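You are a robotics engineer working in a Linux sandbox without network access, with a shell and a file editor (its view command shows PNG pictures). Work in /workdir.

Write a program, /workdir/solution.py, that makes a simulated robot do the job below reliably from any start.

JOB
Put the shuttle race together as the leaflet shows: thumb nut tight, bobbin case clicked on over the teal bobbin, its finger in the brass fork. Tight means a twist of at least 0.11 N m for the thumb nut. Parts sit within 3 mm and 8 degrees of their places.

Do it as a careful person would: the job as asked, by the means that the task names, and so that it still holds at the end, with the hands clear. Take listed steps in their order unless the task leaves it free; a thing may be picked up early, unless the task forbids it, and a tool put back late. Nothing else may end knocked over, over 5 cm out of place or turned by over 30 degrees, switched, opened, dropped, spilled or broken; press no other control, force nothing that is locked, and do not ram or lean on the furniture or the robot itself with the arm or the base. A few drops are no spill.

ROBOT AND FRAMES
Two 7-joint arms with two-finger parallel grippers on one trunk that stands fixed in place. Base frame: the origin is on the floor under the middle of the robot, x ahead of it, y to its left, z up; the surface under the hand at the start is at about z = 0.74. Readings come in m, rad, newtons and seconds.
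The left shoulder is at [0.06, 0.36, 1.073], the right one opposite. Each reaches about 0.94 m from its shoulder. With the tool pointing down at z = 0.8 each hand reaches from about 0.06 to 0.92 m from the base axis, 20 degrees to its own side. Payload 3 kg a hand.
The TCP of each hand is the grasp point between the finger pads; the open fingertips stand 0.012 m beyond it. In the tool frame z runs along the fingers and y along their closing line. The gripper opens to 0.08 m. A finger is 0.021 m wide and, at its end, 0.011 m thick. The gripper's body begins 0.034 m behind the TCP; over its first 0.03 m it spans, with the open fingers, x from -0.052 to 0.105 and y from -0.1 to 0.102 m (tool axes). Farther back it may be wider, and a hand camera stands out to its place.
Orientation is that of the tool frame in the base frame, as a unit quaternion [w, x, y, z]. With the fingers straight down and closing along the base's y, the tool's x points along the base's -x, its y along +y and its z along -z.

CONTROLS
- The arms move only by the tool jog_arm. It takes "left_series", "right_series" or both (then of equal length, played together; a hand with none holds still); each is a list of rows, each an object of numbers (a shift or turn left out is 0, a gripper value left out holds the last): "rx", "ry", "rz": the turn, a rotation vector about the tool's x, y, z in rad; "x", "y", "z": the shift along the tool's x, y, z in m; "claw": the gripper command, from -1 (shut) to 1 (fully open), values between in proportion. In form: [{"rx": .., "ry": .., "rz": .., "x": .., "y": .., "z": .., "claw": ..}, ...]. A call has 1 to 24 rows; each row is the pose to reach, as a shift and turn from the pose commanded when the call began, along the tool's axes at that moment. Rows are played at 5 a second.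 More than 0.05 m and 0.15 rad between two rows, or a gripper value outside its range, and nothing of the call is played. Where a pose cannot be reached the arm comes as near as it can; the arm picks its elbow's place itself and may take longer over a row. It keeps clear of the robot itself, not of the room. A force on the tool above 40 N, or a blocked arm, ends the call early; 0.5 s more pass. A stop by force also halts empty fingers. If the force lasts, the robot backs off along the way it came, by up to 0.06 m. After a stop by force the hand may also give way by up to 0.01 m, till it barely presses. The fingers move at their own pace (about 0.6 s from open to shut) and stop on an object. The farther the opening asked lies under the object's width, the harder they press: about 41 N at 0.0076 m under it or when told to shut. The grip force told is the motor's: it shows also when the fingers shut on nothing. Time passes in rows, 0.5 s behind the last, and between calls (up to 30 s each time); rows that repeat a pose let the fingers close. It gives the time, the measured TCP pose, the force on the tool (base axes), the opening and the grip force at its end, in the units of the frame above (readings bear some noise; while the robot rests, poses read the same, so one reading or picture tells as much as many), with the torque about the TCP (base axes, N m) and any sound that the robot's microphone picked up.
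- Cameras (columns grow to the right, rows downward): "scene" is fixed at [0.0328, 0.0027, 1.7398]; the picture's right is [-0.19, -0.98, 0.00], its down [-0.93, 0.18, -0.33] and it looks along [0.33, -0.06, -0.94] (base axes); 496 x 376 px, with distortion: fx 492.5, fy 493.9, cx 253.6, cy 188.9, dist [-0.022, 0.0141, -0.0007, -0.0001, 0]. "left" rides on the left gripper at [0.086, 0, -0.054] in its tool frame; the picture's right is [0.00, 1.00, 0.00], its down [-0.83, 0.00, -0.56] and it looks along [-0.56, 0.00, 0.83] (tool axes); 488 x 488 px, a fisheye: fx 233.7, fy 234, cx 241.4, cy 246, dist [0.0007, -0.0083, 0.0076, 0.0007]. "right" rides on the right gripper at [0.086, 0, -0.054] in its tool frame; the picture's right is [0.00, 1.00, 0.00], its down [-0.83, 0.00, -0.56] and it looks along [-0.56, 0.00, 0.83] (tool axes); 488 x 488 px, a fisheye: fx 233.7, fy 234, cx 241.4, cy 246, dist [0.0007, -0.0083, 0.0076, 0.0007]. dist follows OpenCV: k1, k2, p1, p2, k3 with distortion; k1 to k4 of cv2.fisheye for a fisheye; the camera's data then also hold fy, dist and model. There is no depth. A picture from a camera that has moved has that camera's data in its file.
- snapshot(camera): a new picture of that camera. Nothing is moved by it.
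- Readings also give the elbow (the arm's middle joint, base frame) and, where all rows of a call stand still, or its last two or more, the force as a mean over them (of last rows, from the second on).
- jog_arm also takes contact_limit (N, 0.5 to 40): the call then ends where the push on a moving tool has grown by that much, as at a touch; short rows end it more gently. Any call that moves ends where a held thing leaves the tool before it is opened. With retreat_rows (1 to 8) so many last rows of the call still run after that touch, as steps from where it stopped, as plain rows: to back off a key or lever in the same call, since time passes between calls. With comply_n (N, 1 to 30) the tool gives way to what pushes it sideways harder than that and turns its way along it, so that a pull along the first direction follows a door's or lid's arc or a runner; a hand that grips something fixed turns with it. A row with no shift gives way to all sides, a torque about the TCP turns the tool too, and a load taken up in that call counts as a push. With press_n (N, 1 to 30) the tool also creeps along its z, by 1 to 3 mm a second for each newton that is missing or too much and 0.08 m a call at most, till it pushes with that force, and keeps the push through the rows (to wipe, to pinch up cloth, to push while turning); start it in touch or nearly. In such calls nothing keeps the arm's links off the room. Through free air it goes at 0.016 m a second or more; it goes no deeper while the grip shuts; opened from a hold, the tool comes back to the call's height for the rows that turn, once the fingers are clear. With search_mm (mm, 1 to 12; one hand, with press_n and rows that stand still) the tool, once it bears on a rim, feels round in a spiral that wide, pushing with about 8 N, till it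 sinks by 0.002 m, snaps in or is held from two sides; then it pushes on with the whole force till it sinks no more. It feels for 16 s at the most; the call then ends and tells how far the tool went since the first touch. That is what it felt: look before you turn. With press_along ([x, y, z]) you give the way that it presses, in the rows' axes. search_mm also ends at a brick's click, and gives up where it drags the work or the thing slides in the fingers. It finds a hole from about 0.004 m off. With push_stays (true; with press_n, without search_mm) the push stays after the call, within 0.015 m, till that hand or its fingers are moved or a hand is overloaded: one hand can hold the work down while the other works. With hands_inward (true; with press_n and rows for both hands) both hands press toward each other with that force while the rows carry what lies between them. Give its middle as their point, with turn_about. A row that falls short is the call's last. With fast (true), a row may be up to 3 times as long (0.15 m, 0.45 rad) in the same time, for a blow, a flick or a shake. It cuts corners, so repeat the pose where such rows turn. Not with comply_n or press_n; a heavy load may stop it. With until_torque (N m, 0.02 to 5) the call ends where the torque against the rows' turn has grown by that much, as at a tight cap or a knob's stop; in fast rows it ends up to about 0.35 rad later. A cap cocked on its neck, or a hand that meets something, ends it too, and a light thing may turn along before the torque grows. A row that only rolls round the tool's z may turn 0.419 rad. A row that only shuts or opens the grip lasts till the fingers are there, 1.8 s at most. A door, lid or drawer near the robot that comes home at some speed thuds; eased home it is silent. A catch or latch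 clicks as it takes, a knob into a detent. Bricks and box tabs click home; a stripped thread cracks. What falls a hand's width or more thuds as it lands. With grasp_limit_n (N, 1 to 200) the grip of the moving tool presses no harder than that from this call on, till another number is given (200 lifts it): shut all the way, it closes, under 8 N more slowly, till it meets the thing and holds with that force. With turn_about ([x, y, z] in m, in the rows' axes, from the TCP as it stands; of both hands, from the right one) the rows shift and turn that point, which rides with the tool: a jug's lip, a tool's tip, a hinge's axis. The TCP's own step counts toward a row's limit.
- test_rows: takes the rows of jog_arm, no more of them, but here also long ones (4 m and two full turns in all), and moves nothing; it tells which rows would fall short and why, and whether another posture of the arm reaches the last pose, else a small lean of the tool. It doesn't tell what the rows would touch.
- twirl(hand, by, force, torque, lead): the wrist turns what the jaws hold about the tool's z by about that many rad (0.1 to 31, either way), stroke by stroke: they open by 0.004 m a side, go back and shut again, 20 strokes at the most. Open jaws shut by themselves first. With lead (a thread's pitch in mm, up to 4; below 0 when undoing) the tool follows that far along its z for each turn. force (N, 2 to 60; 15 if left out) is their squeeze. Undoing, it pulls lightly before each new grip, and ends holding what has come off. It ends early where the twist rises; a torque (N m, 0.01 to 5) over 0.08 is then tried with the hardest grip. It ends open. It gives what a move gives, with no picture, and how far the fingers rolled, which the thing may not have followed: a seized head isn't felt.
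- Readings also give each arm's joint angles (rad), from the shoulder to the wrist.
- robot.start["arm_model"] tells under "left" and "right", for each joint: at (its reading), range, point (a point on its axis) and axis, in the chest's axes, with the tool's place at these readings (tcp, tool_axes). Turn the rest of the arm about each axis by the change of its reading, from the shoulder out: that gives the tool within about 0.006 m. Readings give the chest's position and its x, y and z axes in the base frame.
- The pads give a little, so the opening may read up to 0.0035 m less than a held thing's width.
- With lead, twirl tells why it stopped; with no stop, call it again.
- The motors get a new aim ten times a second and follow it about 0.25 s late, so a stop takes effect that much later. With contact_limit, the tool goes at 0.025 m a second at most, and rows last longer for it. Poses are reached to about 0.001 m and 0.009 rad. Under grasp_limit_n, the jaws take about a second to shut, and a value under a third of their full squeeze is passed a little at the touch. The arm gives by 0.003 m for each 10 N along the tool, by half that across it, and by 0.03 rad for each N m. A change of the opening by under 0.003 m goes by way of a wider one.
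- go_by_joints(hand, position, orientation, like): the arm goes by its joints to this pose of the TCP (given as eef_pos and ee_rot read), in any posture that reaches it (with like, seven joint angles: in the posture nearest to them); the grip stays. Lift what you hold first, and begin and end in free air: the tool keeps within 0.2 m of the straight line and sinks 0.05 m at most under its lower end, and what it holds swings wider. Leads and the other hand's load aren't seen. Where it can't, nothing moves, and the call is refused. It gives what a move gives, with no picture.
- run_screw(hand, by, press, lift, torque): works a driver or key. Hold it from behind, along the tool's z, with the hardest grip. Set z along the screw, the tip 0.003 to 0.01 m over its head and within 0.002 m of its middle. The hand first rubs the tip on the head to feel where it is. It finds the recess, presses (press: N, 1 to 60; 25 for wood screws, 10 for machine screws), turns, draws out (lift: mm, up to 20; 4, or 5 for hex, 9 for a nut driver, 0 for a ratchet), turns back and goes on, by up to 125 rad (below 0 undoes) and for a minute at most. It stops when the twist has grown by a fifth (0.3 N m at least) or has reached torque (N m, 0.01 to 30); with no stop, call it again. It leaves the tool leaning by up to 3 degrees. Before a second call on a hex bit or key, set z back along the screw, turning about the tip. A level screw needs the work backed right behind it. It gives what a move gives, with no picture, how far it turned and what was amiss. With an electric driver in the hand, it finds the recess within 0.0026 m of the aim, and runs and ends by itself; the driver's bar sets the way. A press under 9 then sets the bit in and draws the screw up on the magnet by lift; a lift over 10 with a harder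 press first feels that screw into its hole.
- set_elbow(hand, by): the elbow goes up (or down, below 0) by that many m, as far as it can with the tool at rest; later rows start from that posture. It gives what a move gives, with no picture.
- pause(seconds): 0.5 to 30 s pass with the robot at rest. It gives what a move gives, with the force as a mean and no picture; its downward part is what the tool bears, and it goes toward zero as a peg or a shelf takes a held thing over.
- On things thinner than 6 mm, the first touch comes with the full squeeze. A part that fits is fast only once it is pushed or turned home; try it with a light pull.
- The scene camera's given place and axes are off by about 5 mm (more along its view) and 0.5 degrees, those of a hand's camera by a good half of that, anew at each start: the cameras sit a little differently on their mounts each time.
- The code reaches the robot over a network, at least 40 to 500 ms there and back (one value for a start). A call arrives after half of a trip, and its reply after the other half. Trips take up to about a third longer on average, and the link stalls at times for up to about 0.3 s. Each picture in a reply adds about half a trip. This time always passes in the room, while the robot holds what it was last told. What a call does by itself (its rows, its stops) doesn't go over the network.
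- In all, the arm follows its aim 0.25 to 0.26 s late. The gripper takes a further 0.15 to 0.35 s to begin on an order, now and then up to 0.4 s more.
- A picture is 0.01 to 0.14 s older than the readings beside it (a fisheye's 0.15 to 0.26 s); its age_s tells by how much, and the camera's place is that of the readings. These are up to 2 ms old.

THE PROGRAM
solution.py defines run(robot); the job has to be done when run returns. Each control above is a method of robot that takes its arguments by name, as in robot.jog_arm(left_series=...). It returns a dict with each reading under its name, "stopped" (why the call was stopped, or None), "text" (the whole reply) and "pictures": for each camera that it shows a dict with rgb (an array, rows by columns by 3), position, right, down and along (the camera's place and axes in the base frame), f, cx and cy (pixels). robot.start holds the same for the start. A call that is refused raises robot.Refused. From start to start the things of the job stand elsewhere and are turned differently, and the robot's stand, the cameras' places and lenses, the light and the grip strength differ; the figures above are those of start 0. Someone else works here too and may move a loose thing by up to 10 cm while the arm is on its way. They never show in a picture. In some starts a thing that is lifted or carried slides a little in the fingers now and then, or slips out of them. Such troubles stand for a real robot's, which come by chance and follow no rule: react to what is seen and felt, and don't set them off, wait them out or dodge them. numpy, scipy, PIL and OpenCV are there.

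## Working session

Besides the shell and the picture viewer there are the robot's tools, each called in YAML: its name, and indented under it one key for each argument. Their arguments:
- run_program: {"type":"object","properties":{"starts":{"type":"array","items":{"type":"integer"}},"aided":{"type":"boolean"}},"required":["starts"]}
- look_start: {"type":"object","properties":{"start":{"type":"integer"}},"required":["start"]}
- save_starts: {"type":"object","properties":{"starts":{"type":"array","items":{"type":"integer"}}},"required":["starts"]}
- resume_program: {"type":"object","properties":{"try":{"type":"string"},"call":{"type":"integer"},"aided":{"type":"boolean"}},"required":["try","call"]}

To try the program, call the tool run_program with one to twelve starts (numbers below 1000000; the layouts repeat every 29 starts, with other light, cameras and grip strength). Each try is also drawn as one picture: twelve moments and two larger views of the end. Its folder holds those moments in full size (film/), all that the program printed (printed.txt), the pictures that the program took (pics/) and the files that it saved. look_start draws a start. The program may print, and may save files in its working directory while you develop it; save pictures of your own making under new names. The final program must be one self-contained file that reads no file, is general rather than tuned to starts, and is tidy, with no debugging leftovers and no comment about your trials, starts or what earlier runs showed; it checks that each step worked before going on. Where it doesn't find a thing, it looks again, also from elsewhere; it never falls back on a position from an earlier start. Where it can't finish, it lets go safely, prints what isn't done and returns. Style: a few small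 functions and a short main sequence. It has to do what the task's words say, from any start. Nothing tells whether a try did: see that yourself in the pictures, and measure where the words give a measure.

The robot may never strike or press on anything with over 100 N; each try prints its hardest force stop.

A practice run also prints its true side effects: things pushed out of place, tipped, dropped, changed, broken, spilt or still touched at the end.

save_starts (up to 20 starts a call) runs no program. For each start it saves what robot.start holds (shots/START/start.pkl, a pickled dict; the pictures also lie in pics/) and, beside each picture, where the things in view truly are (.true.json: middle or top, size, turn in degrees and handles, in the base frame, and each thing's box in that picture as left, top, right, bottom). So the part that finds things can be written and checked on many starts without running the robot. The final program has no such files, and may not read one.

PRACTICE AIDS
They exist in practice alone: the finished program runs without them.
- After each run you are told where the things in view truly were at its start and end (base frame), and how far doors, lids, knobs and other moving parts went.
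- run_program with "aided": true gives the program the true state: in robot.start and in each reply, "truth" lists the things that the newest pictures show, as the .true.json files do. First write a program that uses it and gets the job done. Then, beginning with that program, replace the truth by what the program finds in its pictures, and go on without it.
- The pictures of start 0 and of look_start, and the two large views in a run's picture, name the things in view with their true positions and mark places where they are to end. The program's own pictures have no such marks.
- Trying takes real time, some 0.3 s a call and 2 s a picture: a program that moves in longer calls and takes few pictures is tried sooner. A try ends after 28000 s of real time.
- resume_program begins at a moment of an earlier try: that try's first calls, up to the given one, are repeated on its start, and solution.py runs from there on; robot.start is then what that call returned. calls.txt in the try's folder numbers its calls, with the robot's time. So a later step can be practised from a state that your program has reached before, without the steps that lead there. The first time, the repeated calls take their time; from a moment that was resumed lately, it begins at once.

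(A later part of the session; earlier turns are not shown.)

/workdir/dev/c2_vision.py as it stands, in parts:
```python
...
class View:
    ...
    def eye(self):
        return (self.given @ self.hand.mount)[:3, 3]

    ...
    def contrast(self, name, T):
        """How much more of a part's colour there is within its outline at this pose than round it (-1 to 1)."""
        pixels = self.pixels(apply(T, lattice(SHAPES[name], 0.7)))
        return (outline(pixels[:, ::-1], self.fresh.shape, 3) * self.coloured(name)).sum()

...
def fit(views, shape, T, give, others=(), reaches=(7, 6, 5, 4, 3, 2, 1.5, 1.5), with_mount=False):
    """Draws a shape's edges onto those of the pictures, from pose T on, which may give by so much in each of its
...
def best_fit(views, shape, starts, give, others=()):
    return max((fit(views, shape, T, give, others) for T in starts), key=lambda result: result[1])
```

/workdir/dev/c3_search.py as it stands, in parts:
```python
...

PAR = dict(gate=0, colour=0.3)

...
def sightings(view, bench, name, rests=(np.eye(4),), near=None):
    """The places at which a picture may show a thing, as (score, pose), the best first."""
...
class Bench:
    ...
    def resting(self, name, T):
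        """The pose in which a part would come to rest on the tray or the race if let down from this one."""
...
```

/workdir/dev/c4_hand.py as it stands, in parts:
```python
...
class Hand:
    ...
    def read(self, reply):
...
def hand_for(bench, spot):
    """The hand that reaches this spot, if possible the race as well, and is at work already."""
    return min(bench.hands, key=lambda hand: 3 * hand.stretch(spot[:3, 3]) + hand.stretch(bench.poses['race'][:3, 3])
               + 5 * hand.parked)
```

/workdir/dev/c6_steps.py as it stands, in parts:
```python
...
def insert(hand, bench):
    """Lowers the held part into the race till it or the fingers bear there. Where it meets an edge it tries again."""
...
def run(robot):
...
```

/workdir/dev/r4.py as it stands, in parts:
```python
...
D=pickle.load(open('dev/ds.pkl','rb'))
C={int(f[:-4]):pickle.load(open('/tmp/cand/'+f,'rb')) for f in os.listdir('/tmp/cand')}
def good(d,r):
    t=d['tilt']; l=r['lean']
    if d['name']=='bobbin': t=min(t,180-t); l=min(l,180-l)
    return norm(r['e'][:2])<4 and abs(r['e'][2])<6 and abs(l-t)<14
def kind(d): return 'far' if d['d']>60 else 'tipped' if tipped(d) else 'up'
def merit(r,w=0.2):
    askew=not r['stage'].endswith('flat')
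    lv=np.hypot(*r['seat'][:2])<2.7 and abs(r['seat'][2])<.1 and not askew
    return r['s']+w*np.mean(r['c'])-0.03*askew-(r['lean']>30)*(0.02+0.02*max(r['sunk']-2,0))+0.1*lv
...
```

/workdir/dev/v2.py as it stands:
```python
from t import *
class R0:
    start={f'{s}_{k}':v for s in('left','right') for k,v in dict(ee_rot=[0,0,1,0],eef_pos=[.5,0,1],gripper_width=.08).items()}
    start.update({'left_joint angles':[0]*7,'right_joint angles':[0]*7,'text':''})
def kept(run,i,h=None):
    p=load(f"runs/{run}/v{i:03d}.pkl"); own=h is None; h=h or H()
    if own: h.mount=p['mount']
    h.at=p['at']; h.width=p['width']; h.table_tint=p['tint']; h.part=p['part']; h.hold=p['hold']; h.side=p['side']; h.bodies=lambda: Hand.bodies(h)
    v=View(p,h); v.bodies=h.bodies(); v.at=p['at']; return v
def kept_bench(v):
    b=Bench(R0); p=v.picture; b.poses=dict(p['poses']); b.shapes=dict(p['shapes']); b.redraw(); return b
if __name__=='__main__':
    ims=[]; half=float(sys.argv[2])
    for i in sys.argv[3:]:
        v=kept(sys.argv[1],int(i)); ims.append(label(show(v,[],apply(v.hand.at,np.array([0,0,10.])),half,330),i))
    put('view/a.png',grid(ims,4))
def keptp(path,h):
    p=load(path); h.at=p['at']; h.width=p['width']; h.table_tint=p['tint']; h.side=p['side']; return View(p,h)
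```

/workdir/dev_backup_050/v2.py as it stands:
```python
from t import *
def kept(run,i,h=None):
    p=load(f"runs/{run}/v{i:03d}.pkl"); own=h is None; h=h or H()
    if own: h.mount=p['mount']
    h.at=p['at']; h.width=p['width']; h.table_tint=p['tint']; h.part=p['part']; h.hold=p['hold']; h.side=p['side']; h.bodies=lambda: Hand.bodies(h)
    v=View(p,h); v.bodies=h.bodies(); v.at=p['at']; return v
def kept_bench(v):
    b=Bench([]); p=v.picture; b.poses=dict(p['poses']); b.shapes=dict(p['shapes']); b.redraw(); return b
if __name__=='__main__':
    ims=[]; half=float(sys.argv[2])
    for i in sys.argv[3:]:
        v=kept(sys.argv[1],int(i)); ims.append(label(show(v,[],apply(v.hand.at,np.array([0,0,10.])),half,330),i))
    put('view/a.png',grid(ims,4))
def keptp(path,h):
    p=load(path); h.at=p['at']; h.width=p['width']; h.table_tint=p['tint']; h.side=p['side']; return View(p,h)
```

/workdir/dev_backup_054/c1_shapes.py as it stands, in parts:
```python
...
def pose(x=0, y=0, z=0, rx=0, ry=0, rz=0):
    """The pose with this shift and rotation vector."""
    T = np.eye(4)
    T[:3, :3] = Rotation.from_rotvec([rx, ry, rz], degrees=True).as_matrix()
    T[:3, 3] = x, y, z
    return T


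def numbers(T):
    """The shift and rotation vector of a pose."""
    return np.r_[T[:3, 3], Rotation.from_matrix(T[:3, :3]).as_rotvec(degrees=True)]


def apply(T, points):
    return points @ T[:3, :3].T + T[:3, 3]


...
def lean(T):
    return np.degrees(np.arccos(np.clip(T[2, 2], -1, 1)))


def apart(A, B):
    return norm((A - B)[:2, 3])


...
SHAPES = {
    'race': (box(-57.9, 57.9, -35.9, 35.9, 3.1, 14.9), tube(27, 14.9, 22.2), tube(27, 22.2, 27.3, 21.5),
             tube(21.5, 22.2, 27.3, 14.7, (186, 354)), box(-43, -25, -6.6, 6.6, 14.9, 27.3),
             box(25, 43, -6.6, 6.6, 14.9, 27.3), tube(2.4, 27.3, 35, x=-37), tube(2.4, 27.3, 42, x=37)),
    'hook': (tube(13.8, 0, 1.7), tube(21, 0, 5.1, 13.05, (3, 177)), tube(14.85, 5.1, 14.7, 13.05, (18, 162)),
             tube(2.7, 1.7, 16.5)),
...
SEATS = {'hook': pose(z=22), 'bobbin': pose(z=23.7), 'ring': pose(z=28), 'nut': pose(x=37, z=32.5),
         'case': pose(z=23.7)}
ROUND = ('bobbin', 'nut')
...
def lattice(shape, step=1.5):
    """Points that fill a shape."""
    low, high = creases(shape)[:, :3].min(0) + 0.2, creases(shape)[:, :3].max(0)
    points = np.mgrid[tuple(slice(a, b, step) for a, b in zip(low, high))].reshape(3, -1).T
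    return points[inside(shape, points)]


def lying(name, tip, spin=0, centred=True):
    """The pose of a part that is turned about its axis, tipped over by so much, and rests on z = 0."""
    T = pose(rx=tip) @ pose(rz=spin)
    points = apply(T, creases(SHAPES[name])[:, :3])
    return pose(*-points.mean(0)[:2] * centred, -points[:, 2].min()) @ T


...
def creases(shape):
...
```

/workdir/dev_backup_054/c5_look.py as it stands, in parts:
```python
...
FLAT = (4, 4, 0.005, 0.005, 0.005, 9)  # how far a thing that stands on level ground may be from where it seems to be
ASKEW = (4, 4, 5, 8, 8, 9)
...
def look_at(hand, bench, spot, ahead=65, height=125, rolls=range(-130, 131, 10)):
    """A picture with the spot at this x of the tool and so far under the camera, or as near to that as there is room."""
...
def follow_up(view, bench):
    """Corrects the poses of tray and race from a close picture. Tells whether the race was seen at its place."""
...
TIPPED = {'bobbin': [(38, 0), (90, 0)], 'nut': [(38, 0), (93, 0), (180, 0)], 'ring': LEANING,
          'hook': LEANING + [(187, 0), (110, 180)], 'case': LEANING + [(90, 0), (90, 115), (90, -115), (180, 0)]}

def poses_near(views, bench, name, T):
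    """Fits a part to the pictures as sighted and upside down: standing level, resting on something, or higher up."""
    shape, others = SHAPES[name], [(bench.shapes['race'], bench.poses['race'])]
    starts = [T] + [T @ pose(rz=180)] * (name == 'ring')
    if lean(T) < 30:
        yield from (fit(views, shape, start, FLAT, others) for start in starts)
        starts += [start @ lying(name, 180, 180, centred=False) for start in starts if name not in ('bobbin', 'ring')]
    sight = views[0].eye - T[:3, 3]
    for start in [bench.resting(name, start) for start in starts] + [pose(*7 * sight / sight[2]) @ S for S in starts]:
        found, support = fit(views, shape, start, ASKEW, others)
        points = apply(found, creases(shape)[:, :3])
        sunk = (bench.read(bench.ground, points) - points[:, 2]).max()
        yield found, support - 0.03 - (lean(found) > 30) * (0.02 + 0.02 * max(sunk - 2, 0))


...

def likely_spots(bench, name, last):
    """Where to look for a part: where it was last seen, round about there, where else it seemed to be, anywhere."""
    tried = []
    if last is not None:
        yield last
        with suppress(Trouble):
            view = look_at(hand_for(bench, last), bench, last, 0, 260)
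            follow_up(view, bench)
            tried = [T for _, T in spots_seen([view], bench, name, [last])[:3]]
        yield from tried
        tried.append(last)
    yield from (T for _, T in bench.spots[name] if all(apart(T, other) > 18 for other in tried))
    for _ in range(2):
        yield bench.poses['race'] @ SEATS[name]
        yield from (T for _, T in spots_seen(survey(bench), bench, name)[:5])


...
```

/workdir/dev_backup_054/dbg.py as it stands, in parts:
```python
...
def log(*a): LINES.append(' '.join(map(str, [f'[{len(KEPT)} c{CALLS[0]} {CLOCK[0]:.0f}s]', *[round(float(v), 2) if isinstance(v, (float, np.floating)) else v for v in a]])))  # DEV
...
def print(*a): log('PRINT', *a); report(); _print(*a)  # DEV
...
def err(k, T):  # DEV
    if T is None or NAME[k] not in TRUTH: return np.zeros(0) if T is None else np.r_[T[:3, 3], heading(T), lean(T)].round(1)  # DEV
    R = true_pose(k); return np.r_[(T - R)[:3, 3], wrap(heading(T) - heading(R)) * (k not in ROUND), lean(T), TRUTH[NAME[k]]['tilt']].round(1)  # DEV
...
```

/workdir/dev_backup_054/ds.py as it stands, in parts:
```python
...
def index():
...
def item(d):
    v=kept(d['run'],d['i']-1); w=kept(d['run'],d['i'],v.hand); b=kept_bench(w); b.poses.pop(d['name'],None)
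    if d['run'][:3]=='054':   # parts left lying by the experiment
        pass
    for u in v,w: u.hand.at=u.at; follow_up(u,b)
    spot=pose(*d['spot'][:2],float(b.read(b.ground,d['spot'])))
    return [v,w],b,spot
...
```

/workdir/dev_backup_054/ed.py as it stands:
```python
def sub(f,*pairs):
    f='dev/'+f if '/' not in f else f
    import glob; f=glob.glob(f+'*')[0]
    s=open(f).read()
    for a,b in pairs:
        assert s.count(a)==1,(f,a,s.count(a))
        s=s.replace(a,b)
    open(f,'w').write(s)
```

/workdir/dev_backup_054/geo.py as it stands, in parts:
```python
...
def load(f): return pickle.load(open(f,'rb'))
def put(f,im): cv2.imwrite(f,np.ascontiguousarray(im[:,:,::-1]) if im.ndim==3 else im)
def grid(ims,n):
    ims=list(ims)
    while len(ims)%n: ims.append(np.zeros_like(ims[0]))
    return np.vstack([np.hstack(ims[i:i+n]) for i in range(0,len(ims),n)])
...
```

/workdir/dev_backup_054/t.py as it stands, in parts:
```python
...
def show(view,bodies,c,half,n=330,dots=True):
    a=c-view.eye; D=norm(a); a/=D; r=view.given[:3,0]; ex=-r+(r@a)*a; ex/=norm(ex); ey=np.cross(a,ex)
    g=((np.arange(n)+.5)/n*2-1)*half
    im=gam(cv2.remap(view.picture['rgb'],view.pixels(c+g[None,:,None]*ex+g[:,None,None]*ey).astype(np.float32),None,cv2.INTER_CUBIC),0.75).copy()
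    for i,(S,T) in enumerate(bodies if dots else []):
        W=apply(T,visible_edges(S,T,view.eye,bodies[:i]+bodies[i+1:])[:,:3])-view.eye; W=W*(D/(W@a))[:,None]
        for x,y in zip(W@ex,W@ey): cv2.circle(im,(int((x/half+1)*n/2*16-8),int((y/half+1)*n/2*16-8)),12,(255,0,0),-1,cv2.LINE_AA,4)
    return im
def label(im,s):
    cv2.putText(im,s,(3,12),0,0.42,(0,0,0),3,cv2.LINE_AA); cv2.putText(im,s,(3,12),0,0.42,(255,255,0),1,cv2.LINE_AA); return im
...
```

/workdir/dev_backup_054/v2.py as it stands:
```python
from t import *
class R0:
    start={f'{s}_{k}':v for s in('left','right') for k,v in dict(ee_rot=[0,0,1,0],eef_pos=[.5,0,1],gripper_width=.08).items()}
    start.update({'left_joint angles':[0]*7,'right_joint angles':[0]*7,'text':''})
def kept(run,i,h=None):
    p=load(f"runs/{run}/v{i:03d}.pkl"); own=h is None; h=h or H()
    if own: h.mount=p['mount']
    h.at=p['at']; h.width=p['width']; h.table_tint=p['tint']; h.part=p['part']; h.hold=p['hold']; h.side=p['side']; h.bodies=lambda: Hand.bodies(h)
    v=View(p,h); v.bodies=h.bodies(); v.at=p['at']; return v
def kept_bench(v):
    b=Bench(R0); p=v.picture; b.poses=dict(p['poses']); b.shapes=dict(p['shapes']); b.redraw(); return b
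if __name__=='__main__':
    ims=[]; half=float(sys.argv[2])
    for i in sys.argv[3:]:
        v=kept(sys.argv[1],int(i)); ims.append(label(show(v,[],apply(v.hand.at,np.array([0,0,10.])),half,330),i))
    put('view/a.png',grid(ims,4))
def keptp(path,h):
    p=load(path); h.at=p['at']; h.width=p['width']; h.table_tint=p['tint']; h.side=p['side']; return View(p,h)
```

View /workdir/view/a.png

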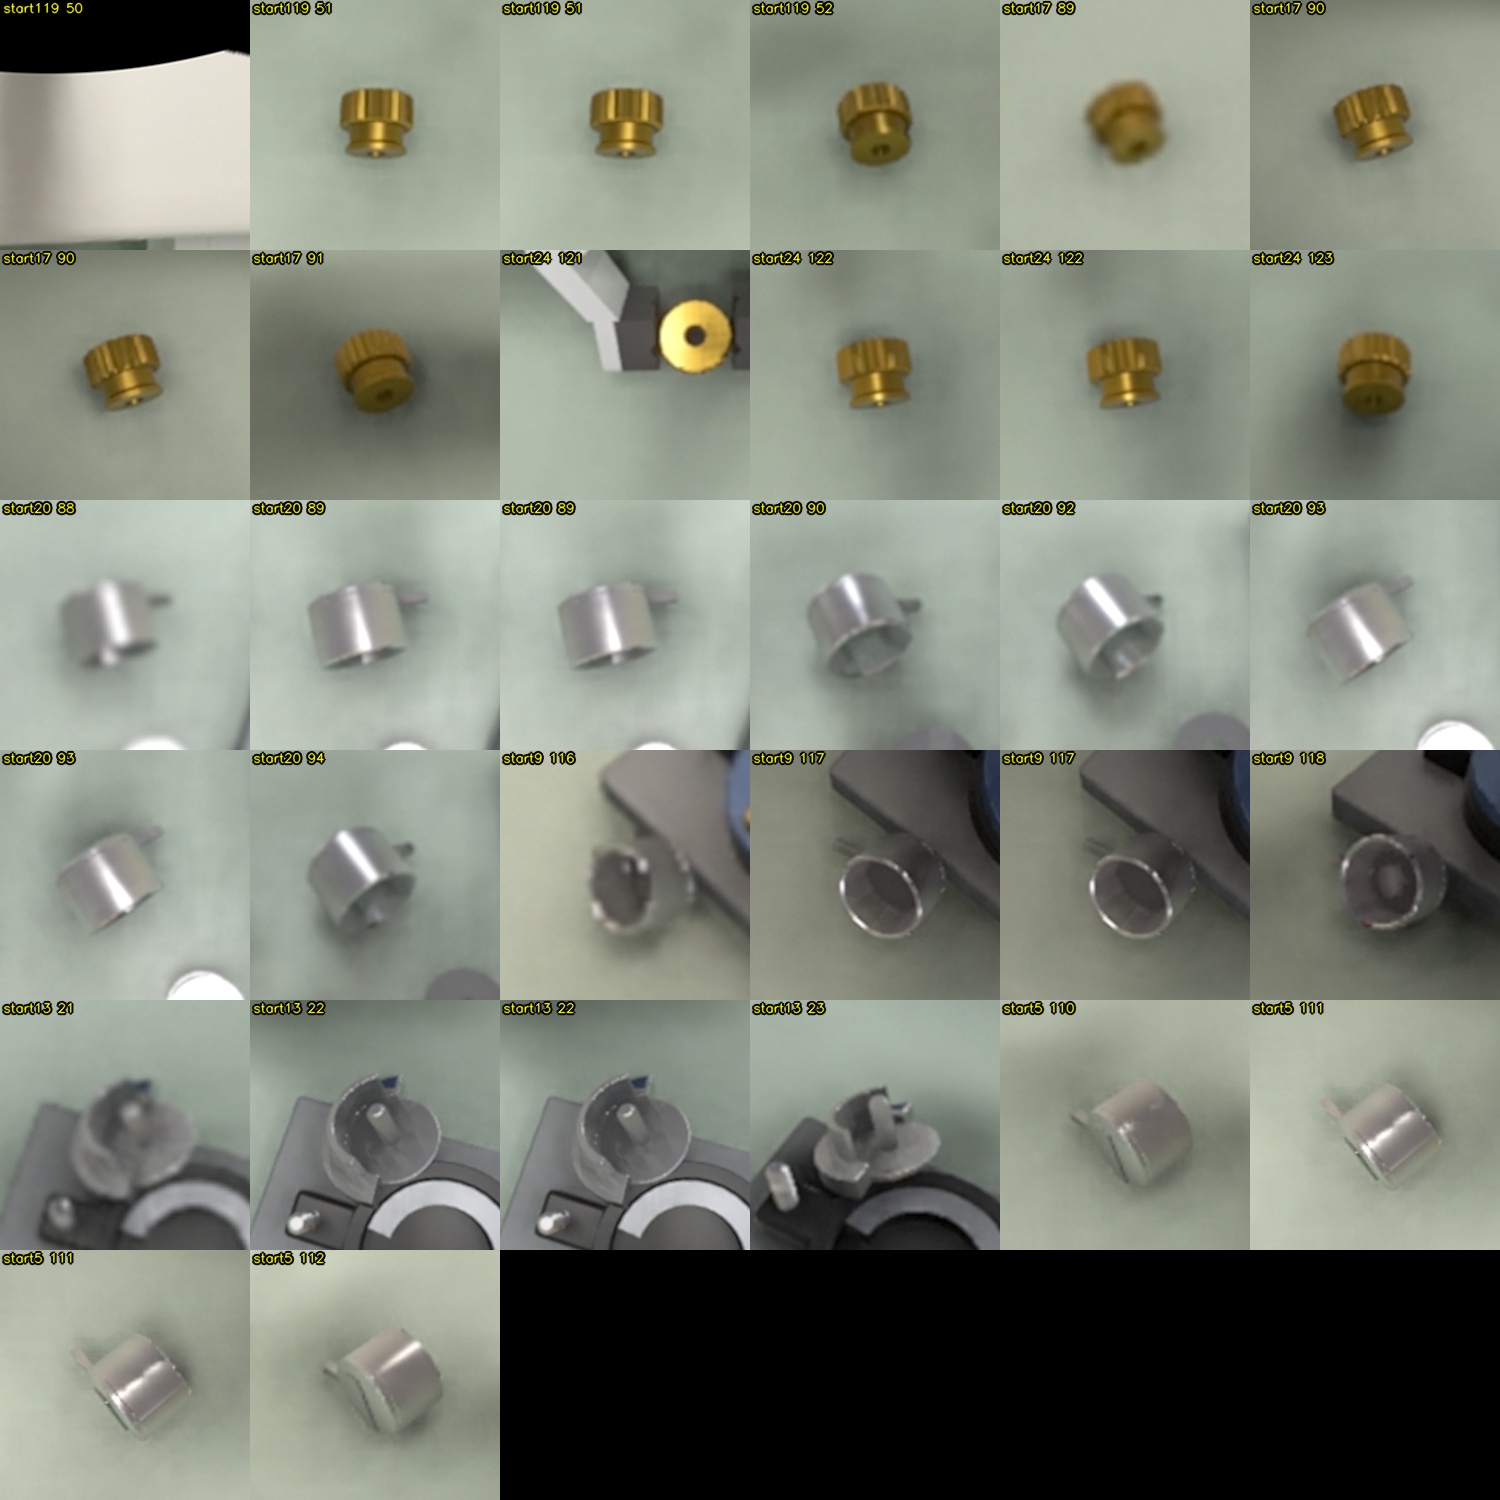

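```bash
cd /workdir; for i in $(seq 1 56); do grep -q done /tmp/r3.log && break; sleep 5; done; cat > /tmp/q.py <<'E'
import sys; sys.path.insert(0,'dev')
from r4 import *
for name in SEATS:
    print(name)
    rows=[]
    for k in C:
        d=D[k]
        if d['name']!=name or kind(d)!='far': continue
        B=max(C[k],key=merit,default=None)
        if B: rows.append((merit(B),k,B))
    rows.sort(key=lambda r:-r[0])
    print('  far n',len(rows))
    for m,k,r in rows[:7]:
        d=D[k]; p=load(f"runs/{d['run']}/v{d['i']:03d}.pkl"); c=d['c']+r['e']
        near=min(((norm((np.array(t['centre'])*1000-c)[:2]),n) for n,t in p['truth'].items()))
        print(f"   {k} {d['run']} {d['i']} {m:.2f} s{r['s']:.2f} c{r['c'][0]:.2f},{r['c'][1]:.2f} l{r['lean']:3.0f} g{r['gap']:4.1f} sunk{r['sunk']:4.1f} seat{norm(r['seat'][:2]):.0f} {r['stage']} near {near[1]} {near[0]:.0f}")
    rows=[]
    for k in C:
        d=D[k]
        if d['name']!=name or kind(d)!='up': continue
        R=C[k]; G=max([r for r in R if good(d,r) and r['stage'][0] in 'sA'],key=merit,default=None); B=max([r for r in R if not good(d,r)],key=merit,default=None)
        rows.append((merit(G) if G else 0,k,G,B))
    rows.sort(key=lambda r:r[0]); print('  up n',len(rows),np.array([r[0] for r in rows]))
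    for m,k,r,B in rows:
        d=D[k]
        if m<0.5 or merit(B)>m-0.05: print(f"   {k} {d['run']} {d['i']} {m:.2f}", r and f"s{r['s']:.2f} c{r['c'][0]:.2f},{r['c'][1]:.2f} l{r['lean']:3.0f} seat{norm(r['seat'][:2]):.0f} {r['stage']}", f"| {merit(B):.2f} l{B['lean']:.0f} e{norm(B['e'][:2]):.1f},{B['e'][2]:.1f} g{B['gap']:.1f} sunk{B['sunk']:.1f} {B['stage']}")
E
python3 /tmp/q.py
```

```text
hook
  far n 22
   824 051_start8 109 0.35 s0.50 c-0.05,-0.19 l164 g-5.5 sunk 5.5 seat2 C10 near shuttle race 3
   496 047_start15 21 0.34 s0.31 c0.45,0.40 l161 g-7.0 sunk 1.0 seat365 C10 near bobbin case 9
   805 051_start8 50 0.34 s0.50 c-0.08,-0.19 l163 g-6.2 sunk 6.2 seat2 B0rest near shuttle race 3
   816 051_start8 84 0.30 s0.46 c-0.06,-0.20 l162 g-5.8 sunk 5.8 seat3 C00 near shuttle race 4
   800 051_start8 31 0.30 s0.26 c0.50,0.42 l165 g 1.7 sunk-1.7 seat399 C01 near bobbin case 6
   809 051_start8 61 0.27 s0.30 c0.16,0.02 l167 g-1.7 sunk 1.7 seat187 C00 near leaflet 91
   495 047_start15 18 0.24 s0.19 c0.40,0.38 l 28 g-7.0 sunk 7.0 seat295 C00 near teal bobbin 3
  up n 33 [0.46 0.5  0.51 0.53 0.53 0.54 0.56 0.57 0.59 0.6  0.61 0.61 0.61 0.62 0.64 0.65 0.65 0.66 0.66 0.66 0.66 0.67 0.68 0.68 0.7  0.71 0.71 0.72 0.73 0.77 0.78
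 0.8  0.8 ]
   1283 054_start17 23 0.46 s0.41 c0.43,0.42 l  3 seat50 A0up | 0.32 l16 e2.8,0.9 g-2.5 sunk1.4 B4rest
bobbin
  far n 37
   876 052_start24 33 0.46 s0.36 c0.59,0.77 l 30 g 9.2 sunk-9.2 seat293 C01 near bobbin case 7
   1080 053_start121 52 0.45 s0.33 c0.74,0.78 l 28 g 6.7 sunk-6.7 seat146 C10 near bobbin case 6
   656 049_start5 34 0.41 s0.30 c0.69,0.72 l 16 g 5.8 sunk-5.8 seat143 C01 near bobbin case 8
   1086 053_start121 72 0.41 s0.28 c0.82,0.79 l 29 g 6.3 sunk-6.3 seat145 C00 near bobbin case 6
   534 047_start5 48 0.41 s0.29 c0.75,0.80 l 26 g 7.1 sunk-7.1 seat198 C11 near bobbin case 6
   992 053_start118 29 0.41 s0.33 c0.80,0.48 l 33 g 8.9 sunk-8.9 seat350 C01 near bobbin case 7
   1071 053_start121 25 0.40 s0.30 c0.65,0.65 l  6 g 3.8 sunk-3.8 seat143 C01 near bobbin case 8
  up n 28 [0.5  0.51 0.52 0.56 0.56 0.57 0.57 0.57 0.6  0.61 0.61 0.62 0.63 0.66 0.67 0.71 0.71 0.72 0.74 0.76 0.77 0.78 0.82 0.84 0.84 0.85 0.85 0.86]
   1043 053_start120 55 0.56 s0.45 c0.66,0.76 l  7 seat194 A0rest | 0.51 l18 e0.4,4.1 g1.6 sunk-1.6 B4up
ring
  far n 0
  up n 29 [0.2  0.28 0.65 0.71 0.72 0.78 0.8  0.81 0.81 0.82 0.82 0.82 0.82 0.82 0.84 0.85 0.85 0.86 0.86 0.87 0.87 0.87 0.88 0.88 0.89 0.91 0.91 0.92 0.93]
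   1235 054_start1 78 0.20 s0.14 c0.46,0.38 l  5 seat46 A0up | 0.24 l16 e1.4,7.5 g0.8 sunk-5.5 B0rest
   1237 054_start1 82 0.28 s0.20 c0.57,0.50 l  4 seat46 A0up | 0.23 l26 e0.7,-7.5 g1.5 sunk-1.5 A0rest
nut
  far n 43
   240 044_start28 281 0.42 s0.41 c0.23,0.22 l 19 g 1.2 sunk-1.2 seat220 C11 near yellow t-shirt 75
   1162 053_start123 112 0.41 s0.40 c0.23,0.22 l 20 g-1.3 sunk 1.3 seat292 C10 near yellow t-shirt 75
   183 044_start28 109 0.41 s0.41 c0.26,0.28 l 96 g-1.0 sunk 1.0 seat218 C11 near yellow t-shirt 81
   242 044_start28 285 0.41 s0.41 c0.26,0.27 l 88 g-1.6 sunk 1.6 seat219 C00 near yellow t-shirt 80
   1120 053_start122 61 0.41 s0.39 c0.21,0.23 l 19 g 1.5 sunk-1.5 seat362 C10 near yellow t-shirt 76
   408 045_start28 48 0.41 s0.41 c0.26,0.27 l 95 g-1.0 sunk 1.0 seat218 C00 near yellow t-shirt 81
   1146 053_start123 64 0.41 s0.41 c0.26,0.27 l 87 g-1.5 sunk 1.5 seat292 C00 near yellow t-shirt 80
  up n 25 [0.58 0.65 0.65 0.67 0.67 0.69 0.69 0.7  0.72 0.72 0.73 0.73 0.73 0.74 0.74 0.75 0.75 0.75 0.77 0.77 0.77 0.77 0.79 0.79 0.83]
case
  far n 13
   1059 053_start120 108 0.31 s0.15 c0.16,0.50 l  0 g-11.6 sunk-0.4 seat1 seatflat near shuttle hook 1
   122 044_start2 62 0.30 s0.31 c0.40,0.01 l 86 g 6.7 sunk-6.7 seat312 C01 near leaflet 202
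   1062 053_start120 114 0.29 s0.10 c0.47,0.37 l  0 g-13.1 sunk-0.4 seat1 seatflat near shuttle hook 3
   1064 053_start120 126 0.26 s0.14 c0.22,0.02 l  0 g-13.1 sunk-0.4 seat1 seatflat near shuttle hook 2
   1053 053_start120 88 0.24 s0.22 c0.32,0.17 l 12 g-3.5 sunk 3.5 seat230 C10 near bobbin case 134
   1067 053_start120 132 0.24 s0.21 c0.52,0.02 l 10 g-17.0 sunk 4.2 seat5 C11 near shuttle hook 4
   1178 053_start124 70 0.23 s0.22 c0.28,0.16 l 26 g 0.1 sunk-0.1 seat157 C11 near shuttle race 159
  up n 28 [0.44 0.47 0.48 0.49 0.5  0.53 0.54 0.54 0.54 0.56 0.56 0.57 0.59 0.59 0.59 0.6  0.61 0.61 0.61 0.62 0.63 0.64 0.65 0.66 0.66 0.67 0.68 0.8 ]
   1430 054_start5 103 0.44 s0.37 c0.48,0.52 l  4 seat51 A0rest | 0.61 l2 e11.6,0.9 g-16.7 sunk-2.0 C11
   955 052_start8 63 0.47 s0.29 c0.48,0.37 l  0 seat1 seatflat | 0.37 l19 e1.8,2.5 g-10.3 sunk-1.7 C00
   1065 053_start120 128 0.48 s0.32 c0.93,0.68 l  0 seat268 A0flat | 0.42 l3 e11.4,0.9 g0.6 sunk-0.6 C01
   1058 053_start120 106 0.49 s0.33 c0.95,0.66 l  0 seat268 A0flat | 0.44 l2 e11.4,0.9 g0.7 sunk-0.7 C01
   1051 053_start120 83 0.50 s0.34 c0.95,0.69 l  0 seat268 A0flat | 0.45 l2 e11.4,1.4 g1.1 sunk-1.1 A1up
   11 043_start100 61 0.56 s0.46 c0.47,0.78 l  3 seat2 A0up | 0.57 l2 e11.6,1.2 g-10.8 sunk-2.5 C11
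```

```bash
cd /workdir; cat > /tmp/q.py <<'E'
import sys; sys.path.insert(0,'dev')
from ds import *
import cProfile,pstats
D=pickle.load(open('dev/ds.pkl','rb'))
PAR.update(gate=.4,colour=.4)
d=D[1433]; name=d['name']; views,b,spot=item(d); others=[(b.shapes['race'],b.poses['race'])]
def f():
    for k in range(30):
        T=b.resting(name,spot@pose(rz=12*k)@lying(name,90,115)); T,s=fit(views,SHAPES[name],T,ASKEW,others); [v.contrast(name,T) for v in views]
    sightings(views[0],b,name,[lying(name,*w) for w in TIPPED[name]],spot)
f()
cProfile.run('f()','/tmp/prof'); pstats.Stats('/tmp/prof').sort_stats('cumtime').print_stats(22)
E
python3 /tmp/q.py | cut -c1-150 | tail -30
```

```text
         787932 function calls (787903 primitive calls) in 2.877 seconds

   Ordered by: cumulative time
   List reduced from 298 to 22 due to restriction <22>

   ncalls  tottime  percall  cumtime  percall filename:lineno(function)
       30    0.015    0.001    1.344    0.045 dev/c2_vision.py:108(fit)
        1    0.422    0.422    1.304    1.304 dev/c3_search.py:31(sightings)
      480    0.034    0.000    0.744    0.002 dev/c2_vision.py:93(edge_equations)
      597    0.615    0.001    0.615    0.001 {filter2D}
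      128    0.060    0.000    0.527    0.004 dev/c1_shapes.py:181(visible_edges)
      480    0.154    0.000    0.364    0.001 dev/c2_vision.py:79(nearest_edge)
     1784    0.343    0.000    0.360    0.000 dev/c1_shapes.py:98(inside)
     3923    0.083    0.000    0.278    0.000 dev/c2_vision.py:47(pixels)
      657    0.033    0.000    0.204    0.000 dev/c2_vision.py:20(outline)
       60    0.007    0.000    0.169    0.003 dev/c2_vision.py:74(contrast)
     1478    0.002    0.000    0.159    0.000 dev/c2_vision.py:12(sample)
     1478    0.152    0.000    0.152    0.000 {remap}
      128    0.006    0.000    0.112    0.001 dev/c1_shapes.py:168(contours)
     8035    0.109    0.000    0.109    0.000 {method 'reduce' of 'numpy.ufunc' objects}
     1315    0.100    0.000    0.100    0.000 {dilate}
     8782    0.088    0.000    0.088    0.000 dev/c1_shapes.py:35(apply)
      128    0.002    0.000    0.076    0.001 dev/c1_shapes.py:140(filled_around)
       24    0.071    0.003    0.071    0.003 {built-in method scipy.ndimage._nd_image.min_or_max_filter1d}
```

```bash
cd /workdir; cat > /tmp/e.py <<'E'
import sys,re; sys.path.insert(0,'dev')
from ed import sub
s=open('dev/c5_look.py').read()
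a=s.index('def poses_near('); b=s.index('def likely_spots(')
new='''def judge(views, bench, name, start, give=ASKEW):
    """Fits a part from this pose on: (merit, pose). Edges and colour count for it, an unlikely pose against it."""
    T, support = fit(views, SHAPES[name], start, give, [(bench.shapes['race'], bench.poses['race'])])
    points, seat = apply(T, creases(SHAPES[name])[:, :3]), bench.poses['race'] @ SEATS[name]
    sunk = (bench.read(bench.ground, points) - points[:, 2]).max()
    afloat = (points[:, 2] - bench.read(bench.solid, points)).min()
    unlikely = 0.03 * (give is ASKEW) + 0.02 * (lean(T) > 30) * max(sunk - 1, 1) + 0.015 * max(afloat - 2, 0)
    in_seat = give is FLAT and apart(T, seat) < 2.7 and abs(T - seat)[2, 3] < 0.1
    return support + 0.3 * np.mean([view.contrast(name, T) for view in views]) - unlikely + 0.1 * in_seat, T


def raised(T, view, height):
    """The pose that is so much higher on the camera's line of sight."""
    sight = view.eye - T[:3, 3]
    return pose(*height * sight / sight[2]) @ T


def middle(name, T):
    return pose(*apply(T, lattice(SHAPES[name]).mean(0)))


def best_apart(results, count):
    """The best few poses that differ clearly."""
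    poses = []
    for _, T in sorted(results, key=lambda result: -result[0]):
        if len(poses) < count and all(norm(numbers(inv(T) @ other)) > 6 for other in poses):
            poses.append(T)
    return poses


def recognise(views, bench, name, spot):
    """The likeliest pose of a part near this spot, as (merit, pose). Unless it plainly stands on either face,
    every way of lying is tried, and the best poses are shaken till they get no better."""
    seat = bench.poses['race'] @ SEATS[name]
    starts = [spot] + [seat] * int(apart(spot, seat) < 30) + [T for _, T in sightings(views[0], bench, name, near=spot)[:3]]
    starts += [T @ pose(rz=180) for T in starts if name == 'ring']
    results = [judge(views, bench, name, T, FLAT) for T in starts if lean(T) < 30]
    starts += [T @ lying(name, 180, 180, centred=False) for T in starts if name not in ('bobbin', 'ring')]
    results += [judge(views, bench, name, start) for T in starts for start in (bench.resting(name, T), raised(T, views[0], 7))]
    STAGES[:] = [max(results, key=lambda result: result[0])]  # DEV
    if max(merit for merit, _ in results) < PAR.get('sure', 0.62):
        ways = [lying(name, *way) for way in TIPPED[name]]
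        starts = [T for _, T in sightings(views[0], bench, name, ways, spot)[:PAR.get('B', 12)]]
        starts += [middle(name, T) @ pose(rz=turn) @ way for T in best_apart(results, PAR.get('brute', 1))
                   for turn in range(0, 360, 30) for way in ways]
        results += [judge(views, bench, name, bench.resting(name, T)) for T in starts]
        STAGES.append(max(results, key=lambda result: result[0]))  # DEV
        for _ in range(3):
            for T in best_apart(results, 2):
                starts = [middle(name, T) @ pose(0, 0, 0, *turn) @ inv(middle(name, T)) @ T
                          for turn in np.r_[np.eye(3), -np.eye(3)] * 14] + [raised(T, views[0], z) for z in (0, 9)]
                results += [judge(views, bench, name, start) for start in starts]
            STAGES.append(max(results, key=lambda result: result[0]))  # DEV
    return max(results, key=lambda result: result[0])


STAGES = []  # DEV
def inspect(bench, name, spot, again=True):
    """The pose of a part near this spot, from a picture from above and one from aside; None if it is not there."""
    hand, views = hand_for(bench, spot), []
    for ahead in 65, 10:
        views.append(look_at(hand, bench, spot, ahead))
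        follow_up(views[-1], bench)
    merit, T = recognise(views, bench, name, spot)
    log('inspect', hand.side, name, [(round(s, 2), round(lean(R))) for s, R in STAGES], err(name, T))  # DEV
    if again and 0.33 < merit < 0.55 and apart(T, spot) > 15:
        return inspect(bench, name, T, again=False)
    if merit < (0.5 if name == 'nut' else 0.43):
        return None
    if name in ROUND or lean(T) > 30:
        return T
    return best_fit(views, SHAPES[name], [T @ pose(rz=turn) for turn in (-7, 0, 7)], ASKEW if lean(T) > 0.1 else FLAT,
                    [(bench.shapes['race'], bench.poses['race'])])[0]


'''
open('dev/c5_look.py','w').write(s[:a]+new+s[b:])
sub('c3',("PAR = dict(gate=0, colour=0.3)","PAR = dict(gate=0.4, colour=0.4)"))
E
python3 /tmp/e.py; cat > dev/r5.py <<'E'
# near recognition with the program's own recognise
from ds import *
import os,json
from multiprocessing import Pool
cv2.setNumThreads(1)
MID=dict(hook=(0,3.75,8.75),bobbin=(0,0,5.7),ring=(0,0,6.2),nut=(0,0,8),case=(0,5.8,9))
D=pickle.load(open('dev/ds.pkl','rb'))
def one(k):
    d=D[k]; name=d['name']; views,b,spot=item(d); t=time.process_time(); recognise(views,b,name,spot)
    return k,[dict(m=m,T=T,lean=lean(T),e=apply(T,np.array(MID[name]))-d['c'],c=np.mean([v.contrast(name,T) for v in views]),seat=norm(numbers(inv(b.poses['race']@SEATS[name])@T)[:2])) for m,T in STAGES],time.process_time()-t
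if __name__=='__main__':
    PAR.update(json.loads(sys.argv[3]) if len(sys.argv)>3 else {})
    ks=pickle.load(open(f'/tmp/{sys.argv[2]}.ks','rb'))
    pickle.dump(Pool(2).map(one,ks,1),open(f'/tmp/{sys.argv[1]}.res','wb')); print('done')
E
cat > /tmp/q.py <<'E'
import sys; sys.path.insert(0,'dev')
from r4 import *
hard=[];rest=[]
for k in C:
    d=D[k]; R=C[k]; G=max([merit(r) for r in R if good(d,r) and r['stage'][0] in 'sA'],default=0); B=max([merit(r) for r in R],default=0)
    (hard if (kind(d)=='tipped' and G<.6) or (kind(d)=='up' and G<.52) else rest).append(k)
neg=[k for k in rest if kind(D[k])=='far' and max([merit(r) for r in C[k]],default=0)>.29]
neg=[k for n,k in enumerate(neg) if D[k]['name']!='nut' or n%2]
rest=[k for k in rest if k not in neg]
print(len(hard),len(neg),len(rest))
for n,l in dict(hard=hard,neg=neg,rest=rest).items(): pickle.dump(sorted(l),open(f'/tmp/{n}.ks','wb'))
E
python3 /tmp/q.py; time python3 dev/r5.py h1 hard
```

```text
110 51 278
done
real	8m43.308s
user	17m3.134s
sys	0m3.105s
```

```bash
cd /workdir; cat > dev/r6.py <<'E'
from ds import *
D=pickle.load(open('dev/ds.pkl','rb'))
def good(d,r):
    t=d['tilt']; l=r['lean']
    if d['name']=='bobbin': t=min(t,180-t); l=min(l,180-l)
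    return norm(r['e'][:2])<4 and abs(r['e'][2])<6 and abs(l-t)<14
for f in sys.argv[2:]:
    res=pickle.load(open(f'/tmp/{f}.res','rb')); n=np.zeros(5,int)
    for k,S,t in sorted(res,key=lambda r:(D[r[0]]['name'],r[0])):
        d=D[k]; r=S[-1]; ok=good(d,r)
        n+=[good(d,S[min(i,len(S)-1)]) and S[min(i,len(S)-1)]['m']>(.5 if d['name']=='nut' else .43) for i in range(5)]
        if sys.argv[1]=='all' or (d['d']>60 and r['m']>.4) or (d['d']<60 and (not ok or r['m']<.53)):
            print(f"{k:4} {d['run'][1:3]}_{d['run'][9:]:3} {d['i']:3} {d['name']:6} t{d['tilt']:3.0f} r{norm(d['rel'][:2]):3.0f} d{d['d']:3.0f} |",*[f"{s['m']:.2f}{' ' if good(d,s) else '*'}" for s in S],f"l{r['lean']:.0f} e{norm(r['e'][:2]):.1f},{r['e'][2]:.1f} c{r['c']:.2f} seat{r['seat']:.0f} {t:.0f}s")
    print(f,len(res),n)
E
python3 dev/r6.py some h1; (python3 dev/r5.py n1 neg > /tmp/n1.log 2>&1 &)
```

```text
1044 53_120  60 bobbin t  0 r  0 d  0 | 0.51  0.51  0.51  0.51  0.51  l0 e0.1,-0.6 c0.08 seat0 5s
1316 54_2    59 bobbin t  0 r 36 d  4 | 0.51  0.51  0.52  0.52  0.52  l1 e0.5,0.2 c0.01 seat37 4s
1351 54_20   49 bobbin t 90 r 73 d  2 | 0.29* 0.48  0.48  0.50  0.50  l92 e0.5,-1.4 c0.44 seat73 4s
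1352 54_20   51 bobbin t 90 r 73 d  7 | 0.30* 0.49  0.49  0.49  0.49  l91 e0.4,-1.9 c0.43 seat73 4s
1383 54_24   72 bobbin t  0 r  1 d  1 | 0.51  0.51  0.51  0.51  0.51  l0 e0.4,-0.6 c-0.04 seat1 4s
  53 43_93   54 case   t 90 r142 d  5 | 0.33* 0.53* 0.54* 0.54* 0.54* l88 e6.0,8.3 c0.58 seat141 12s
1184 53_124  90 case   t 27 r  2 d  6 | 0.40* 0.40* 0.61* 0.62* 0.62* l28 e10.9,-3.2 c0.46 seat1 13s
1189 53_124 100 case   t 27 r  2 d  3 | 0.34* 0.34* 0.39* 0.48* 0.48* l153 e5.4,0.4 c0.48 seat8 13s
1194 53_124 118 case   t 27 r  2 d 31 | 0.37* 0.37* 0.63* 0.64* 0.64* l28 e10.6,-3.0 c0.44 seat0 13s
1249 54_1   116 case   t 90 r122 d 11 | 0.35* 0.52  0.53  0.53  0.53  l89 e1.4,-0.4 c0.55 seat114 10s
1364 54_20   90 case   t 90 r 77 d  5 | 0.31* 0.31* 0.31* 0.31* 0.31* l0 e50.1,-1.0 c0.61 seat61 11s
1365 54_20   92 case   t 90 r 77 d  5 | 0.30* 0.30* 0.30* 0.34* 0.34* l22 e41.9,-7.7 c0.63 seat58 11s
1366 54_20   94 case   t 90 r 77 d  7 | 0.29* 0.45* 0.45* 0.45* 0.45* l90 e4.5,7.8 c0.49 seat77 11s
1367 54_20   96 case   t 90 r 77 d 10 | 0.29* 0.31* 0.34* 0.36* 0.37* l15 e48.4,-13.6 c0.65 seat58 11s
1430 54_5   103 case   t  0 r 53 d  9 | 0.62* l2 e11.6,0.9 c0.49 seat50 1s
1433 54_5   112 case   t 90 r122 d  4 | 0.32* 0.47* 0.47* 0.49* 0.50* l92 e6.0,8.2 c0.49 seat115 10s
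1434 54_5   114 case   t 90 r122 d  6 | 0.30* 0.48* 0.48* 0.48* 0.48* l91 e5.3,8.5 c0.49 seat132 10s
1464 54_9   118 case   t131 r 57 d  4 | 0.27* 0.34* 0.36* 0.38* 0.38* l99 e7.7,-3.5 c0.54 seat49 12s
1465 54_9   120 case   t131 r 57 d  1 | 0.36* 0.40* 0.40* 0.40* 0.40* l175 e2.1,-4.0 c0.57 seat58 12s
1466 54_9   122 case   t131 r 57 d  6 | 0.40* 0.46* 0.48* 0.48* 0.48* l50 e5.7,-2.1 c0.63 seat49 12s
 741 51_17   28 hook   t 31 r392 d  8 | 0.44  0.55* 0.57* 0.57* 0.57* l150 e5.9,-11.0 c0.31 seat391 9s
 796 51_8    22 hook   t 40 r 79 d 17 | 0.30* 0.40* 0.51  0.51  0.51  l43 e0.5,-0.3 c0.55 seat71 10s
1223 54_1    39 hook   t 32 r 71 d  6 | 0.29  0.41  0.47  0.48  0.48  l32 e0.3,0.4 c0.30 seat68 11s
1224 54_1    41 hook   t 32 r 71 d  5 | 0.31  0.42  0.48  0.48  0.48  l32 e0.2,0.1 c0.31 seat68 11s
1225 54_1    43 hook   t 32 r 71 d  5 | 0.28* 0.42  0.43  0.43  0.43  l32 e1.5,0.7 c0.30 seat68 11s
1255 54_13   25 hook   t 25 r 41 d  5 | 0.24  0.51  0.52  0.52  0.52  l28 e0.6,-1.1 c0.44 seat35 10s
1013 53_119  52 nut    t 90 r130 d  7 | 0.56* 0.56* 0.56* 0.56* 0.56* l8 e0.8,-1.5 c0.75 seat137 6s
1142 53_123  55 nut    t 90 r321 d  3 | 0.47* 0.48  0.49  0.49  0.49  l89 e2.7,-1.3 c0.37 seat356 6s
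1399 54_24  125 nut    t 90 r180 d 11 | 0.51* 0.54* 0.54* 0.54* 0.54* l9 e0.1,-0.5 c0.65 seat218 6s
1237 54_1    82 ring   t  1 r 47 d  5 | 0.33  0.48  0.48  0.49  0.52  l1 e0.5,0.1 c0.64 seat47 15s
h1 110 [21 75 91 92 92]
```

```bash
cd /workdir; cat > dev/r7.py <<'E'
# show the best fits of an item, by class of lean
from ds import *
import t
D=pickle.load(open('dev/ds.pkl','rb')); ims=[]
J=t.judge; ALL=[]
def spy(*a):
    r=J(*a); ALL.append(r); return r
t.judge=spy
for k in map(int,sys.argv[1:]):
    d=D[k]; name=d['name']; views,b,spot=item(d); ALL.clear(); t.recognise(views,b,name,spot)
    top=max(ALL,key=lambda r:r[0]); like=max([r for r in ALL if abs(lean(r[1])-d['tilt'])<14],key=lambda r:r[0])
    for m,T in top,like:
        for v in views: ims.append(label(show(v,[(SHAPES[name],T)],d['c'],28,300),f'{k} {m:.2f} l{lean(T):.0f} c{v.contrast(name,T):.2f}'))
put('view/a.png',grid(ims,4))
E
python3 dev/r7.py 1013 1399 741 1466 1142
```

```text
Traceback (most recent call last):
  File "/workdir/dev/r7.py", line 11, in <module>
    top=max(ALL,key=lambda r:r[0]); like=max([r for r in ALL if abs(lean(r[1])-d['tilt'])<14],key=lambda r:r[0])
                                         ~~~^^^^^^^^^^^^^^^^^^^^^^^^^^^^^^^^^^^^^^^^^^^^^^^^^^^^^^^^^^^^^^^^^^^^
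ValueError: max() iterable argument is empty
```

View /workdir/view/a.png

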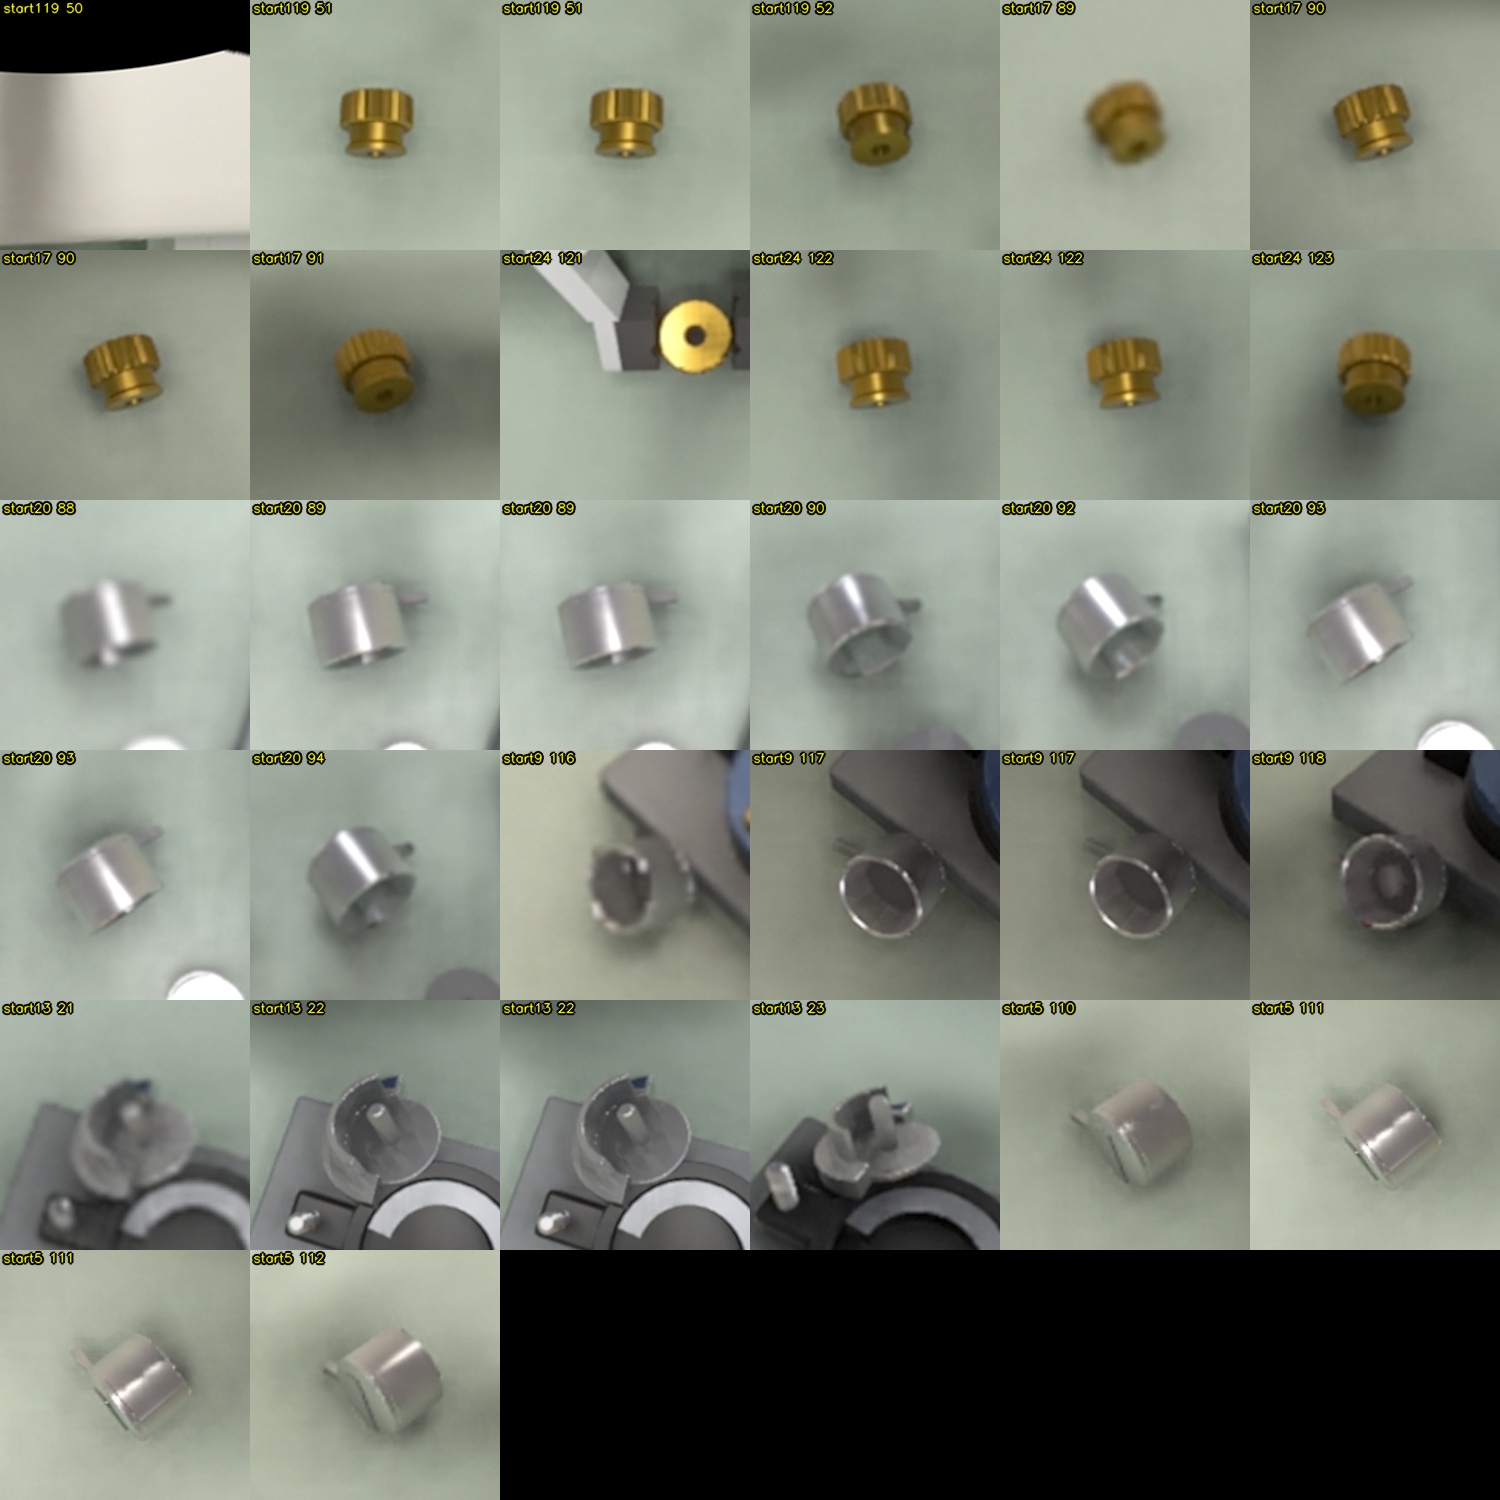

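```bash
cd /workdir; sed -i "s/<14\],key=lambda r:r\[0\])/<14],key=lambda r:r[0],default=top)/" dev/r7.py; python3 dev/r7.py 1013 1399 741 1466 1142; cat /tmp/n1.log
```

```text
done
```

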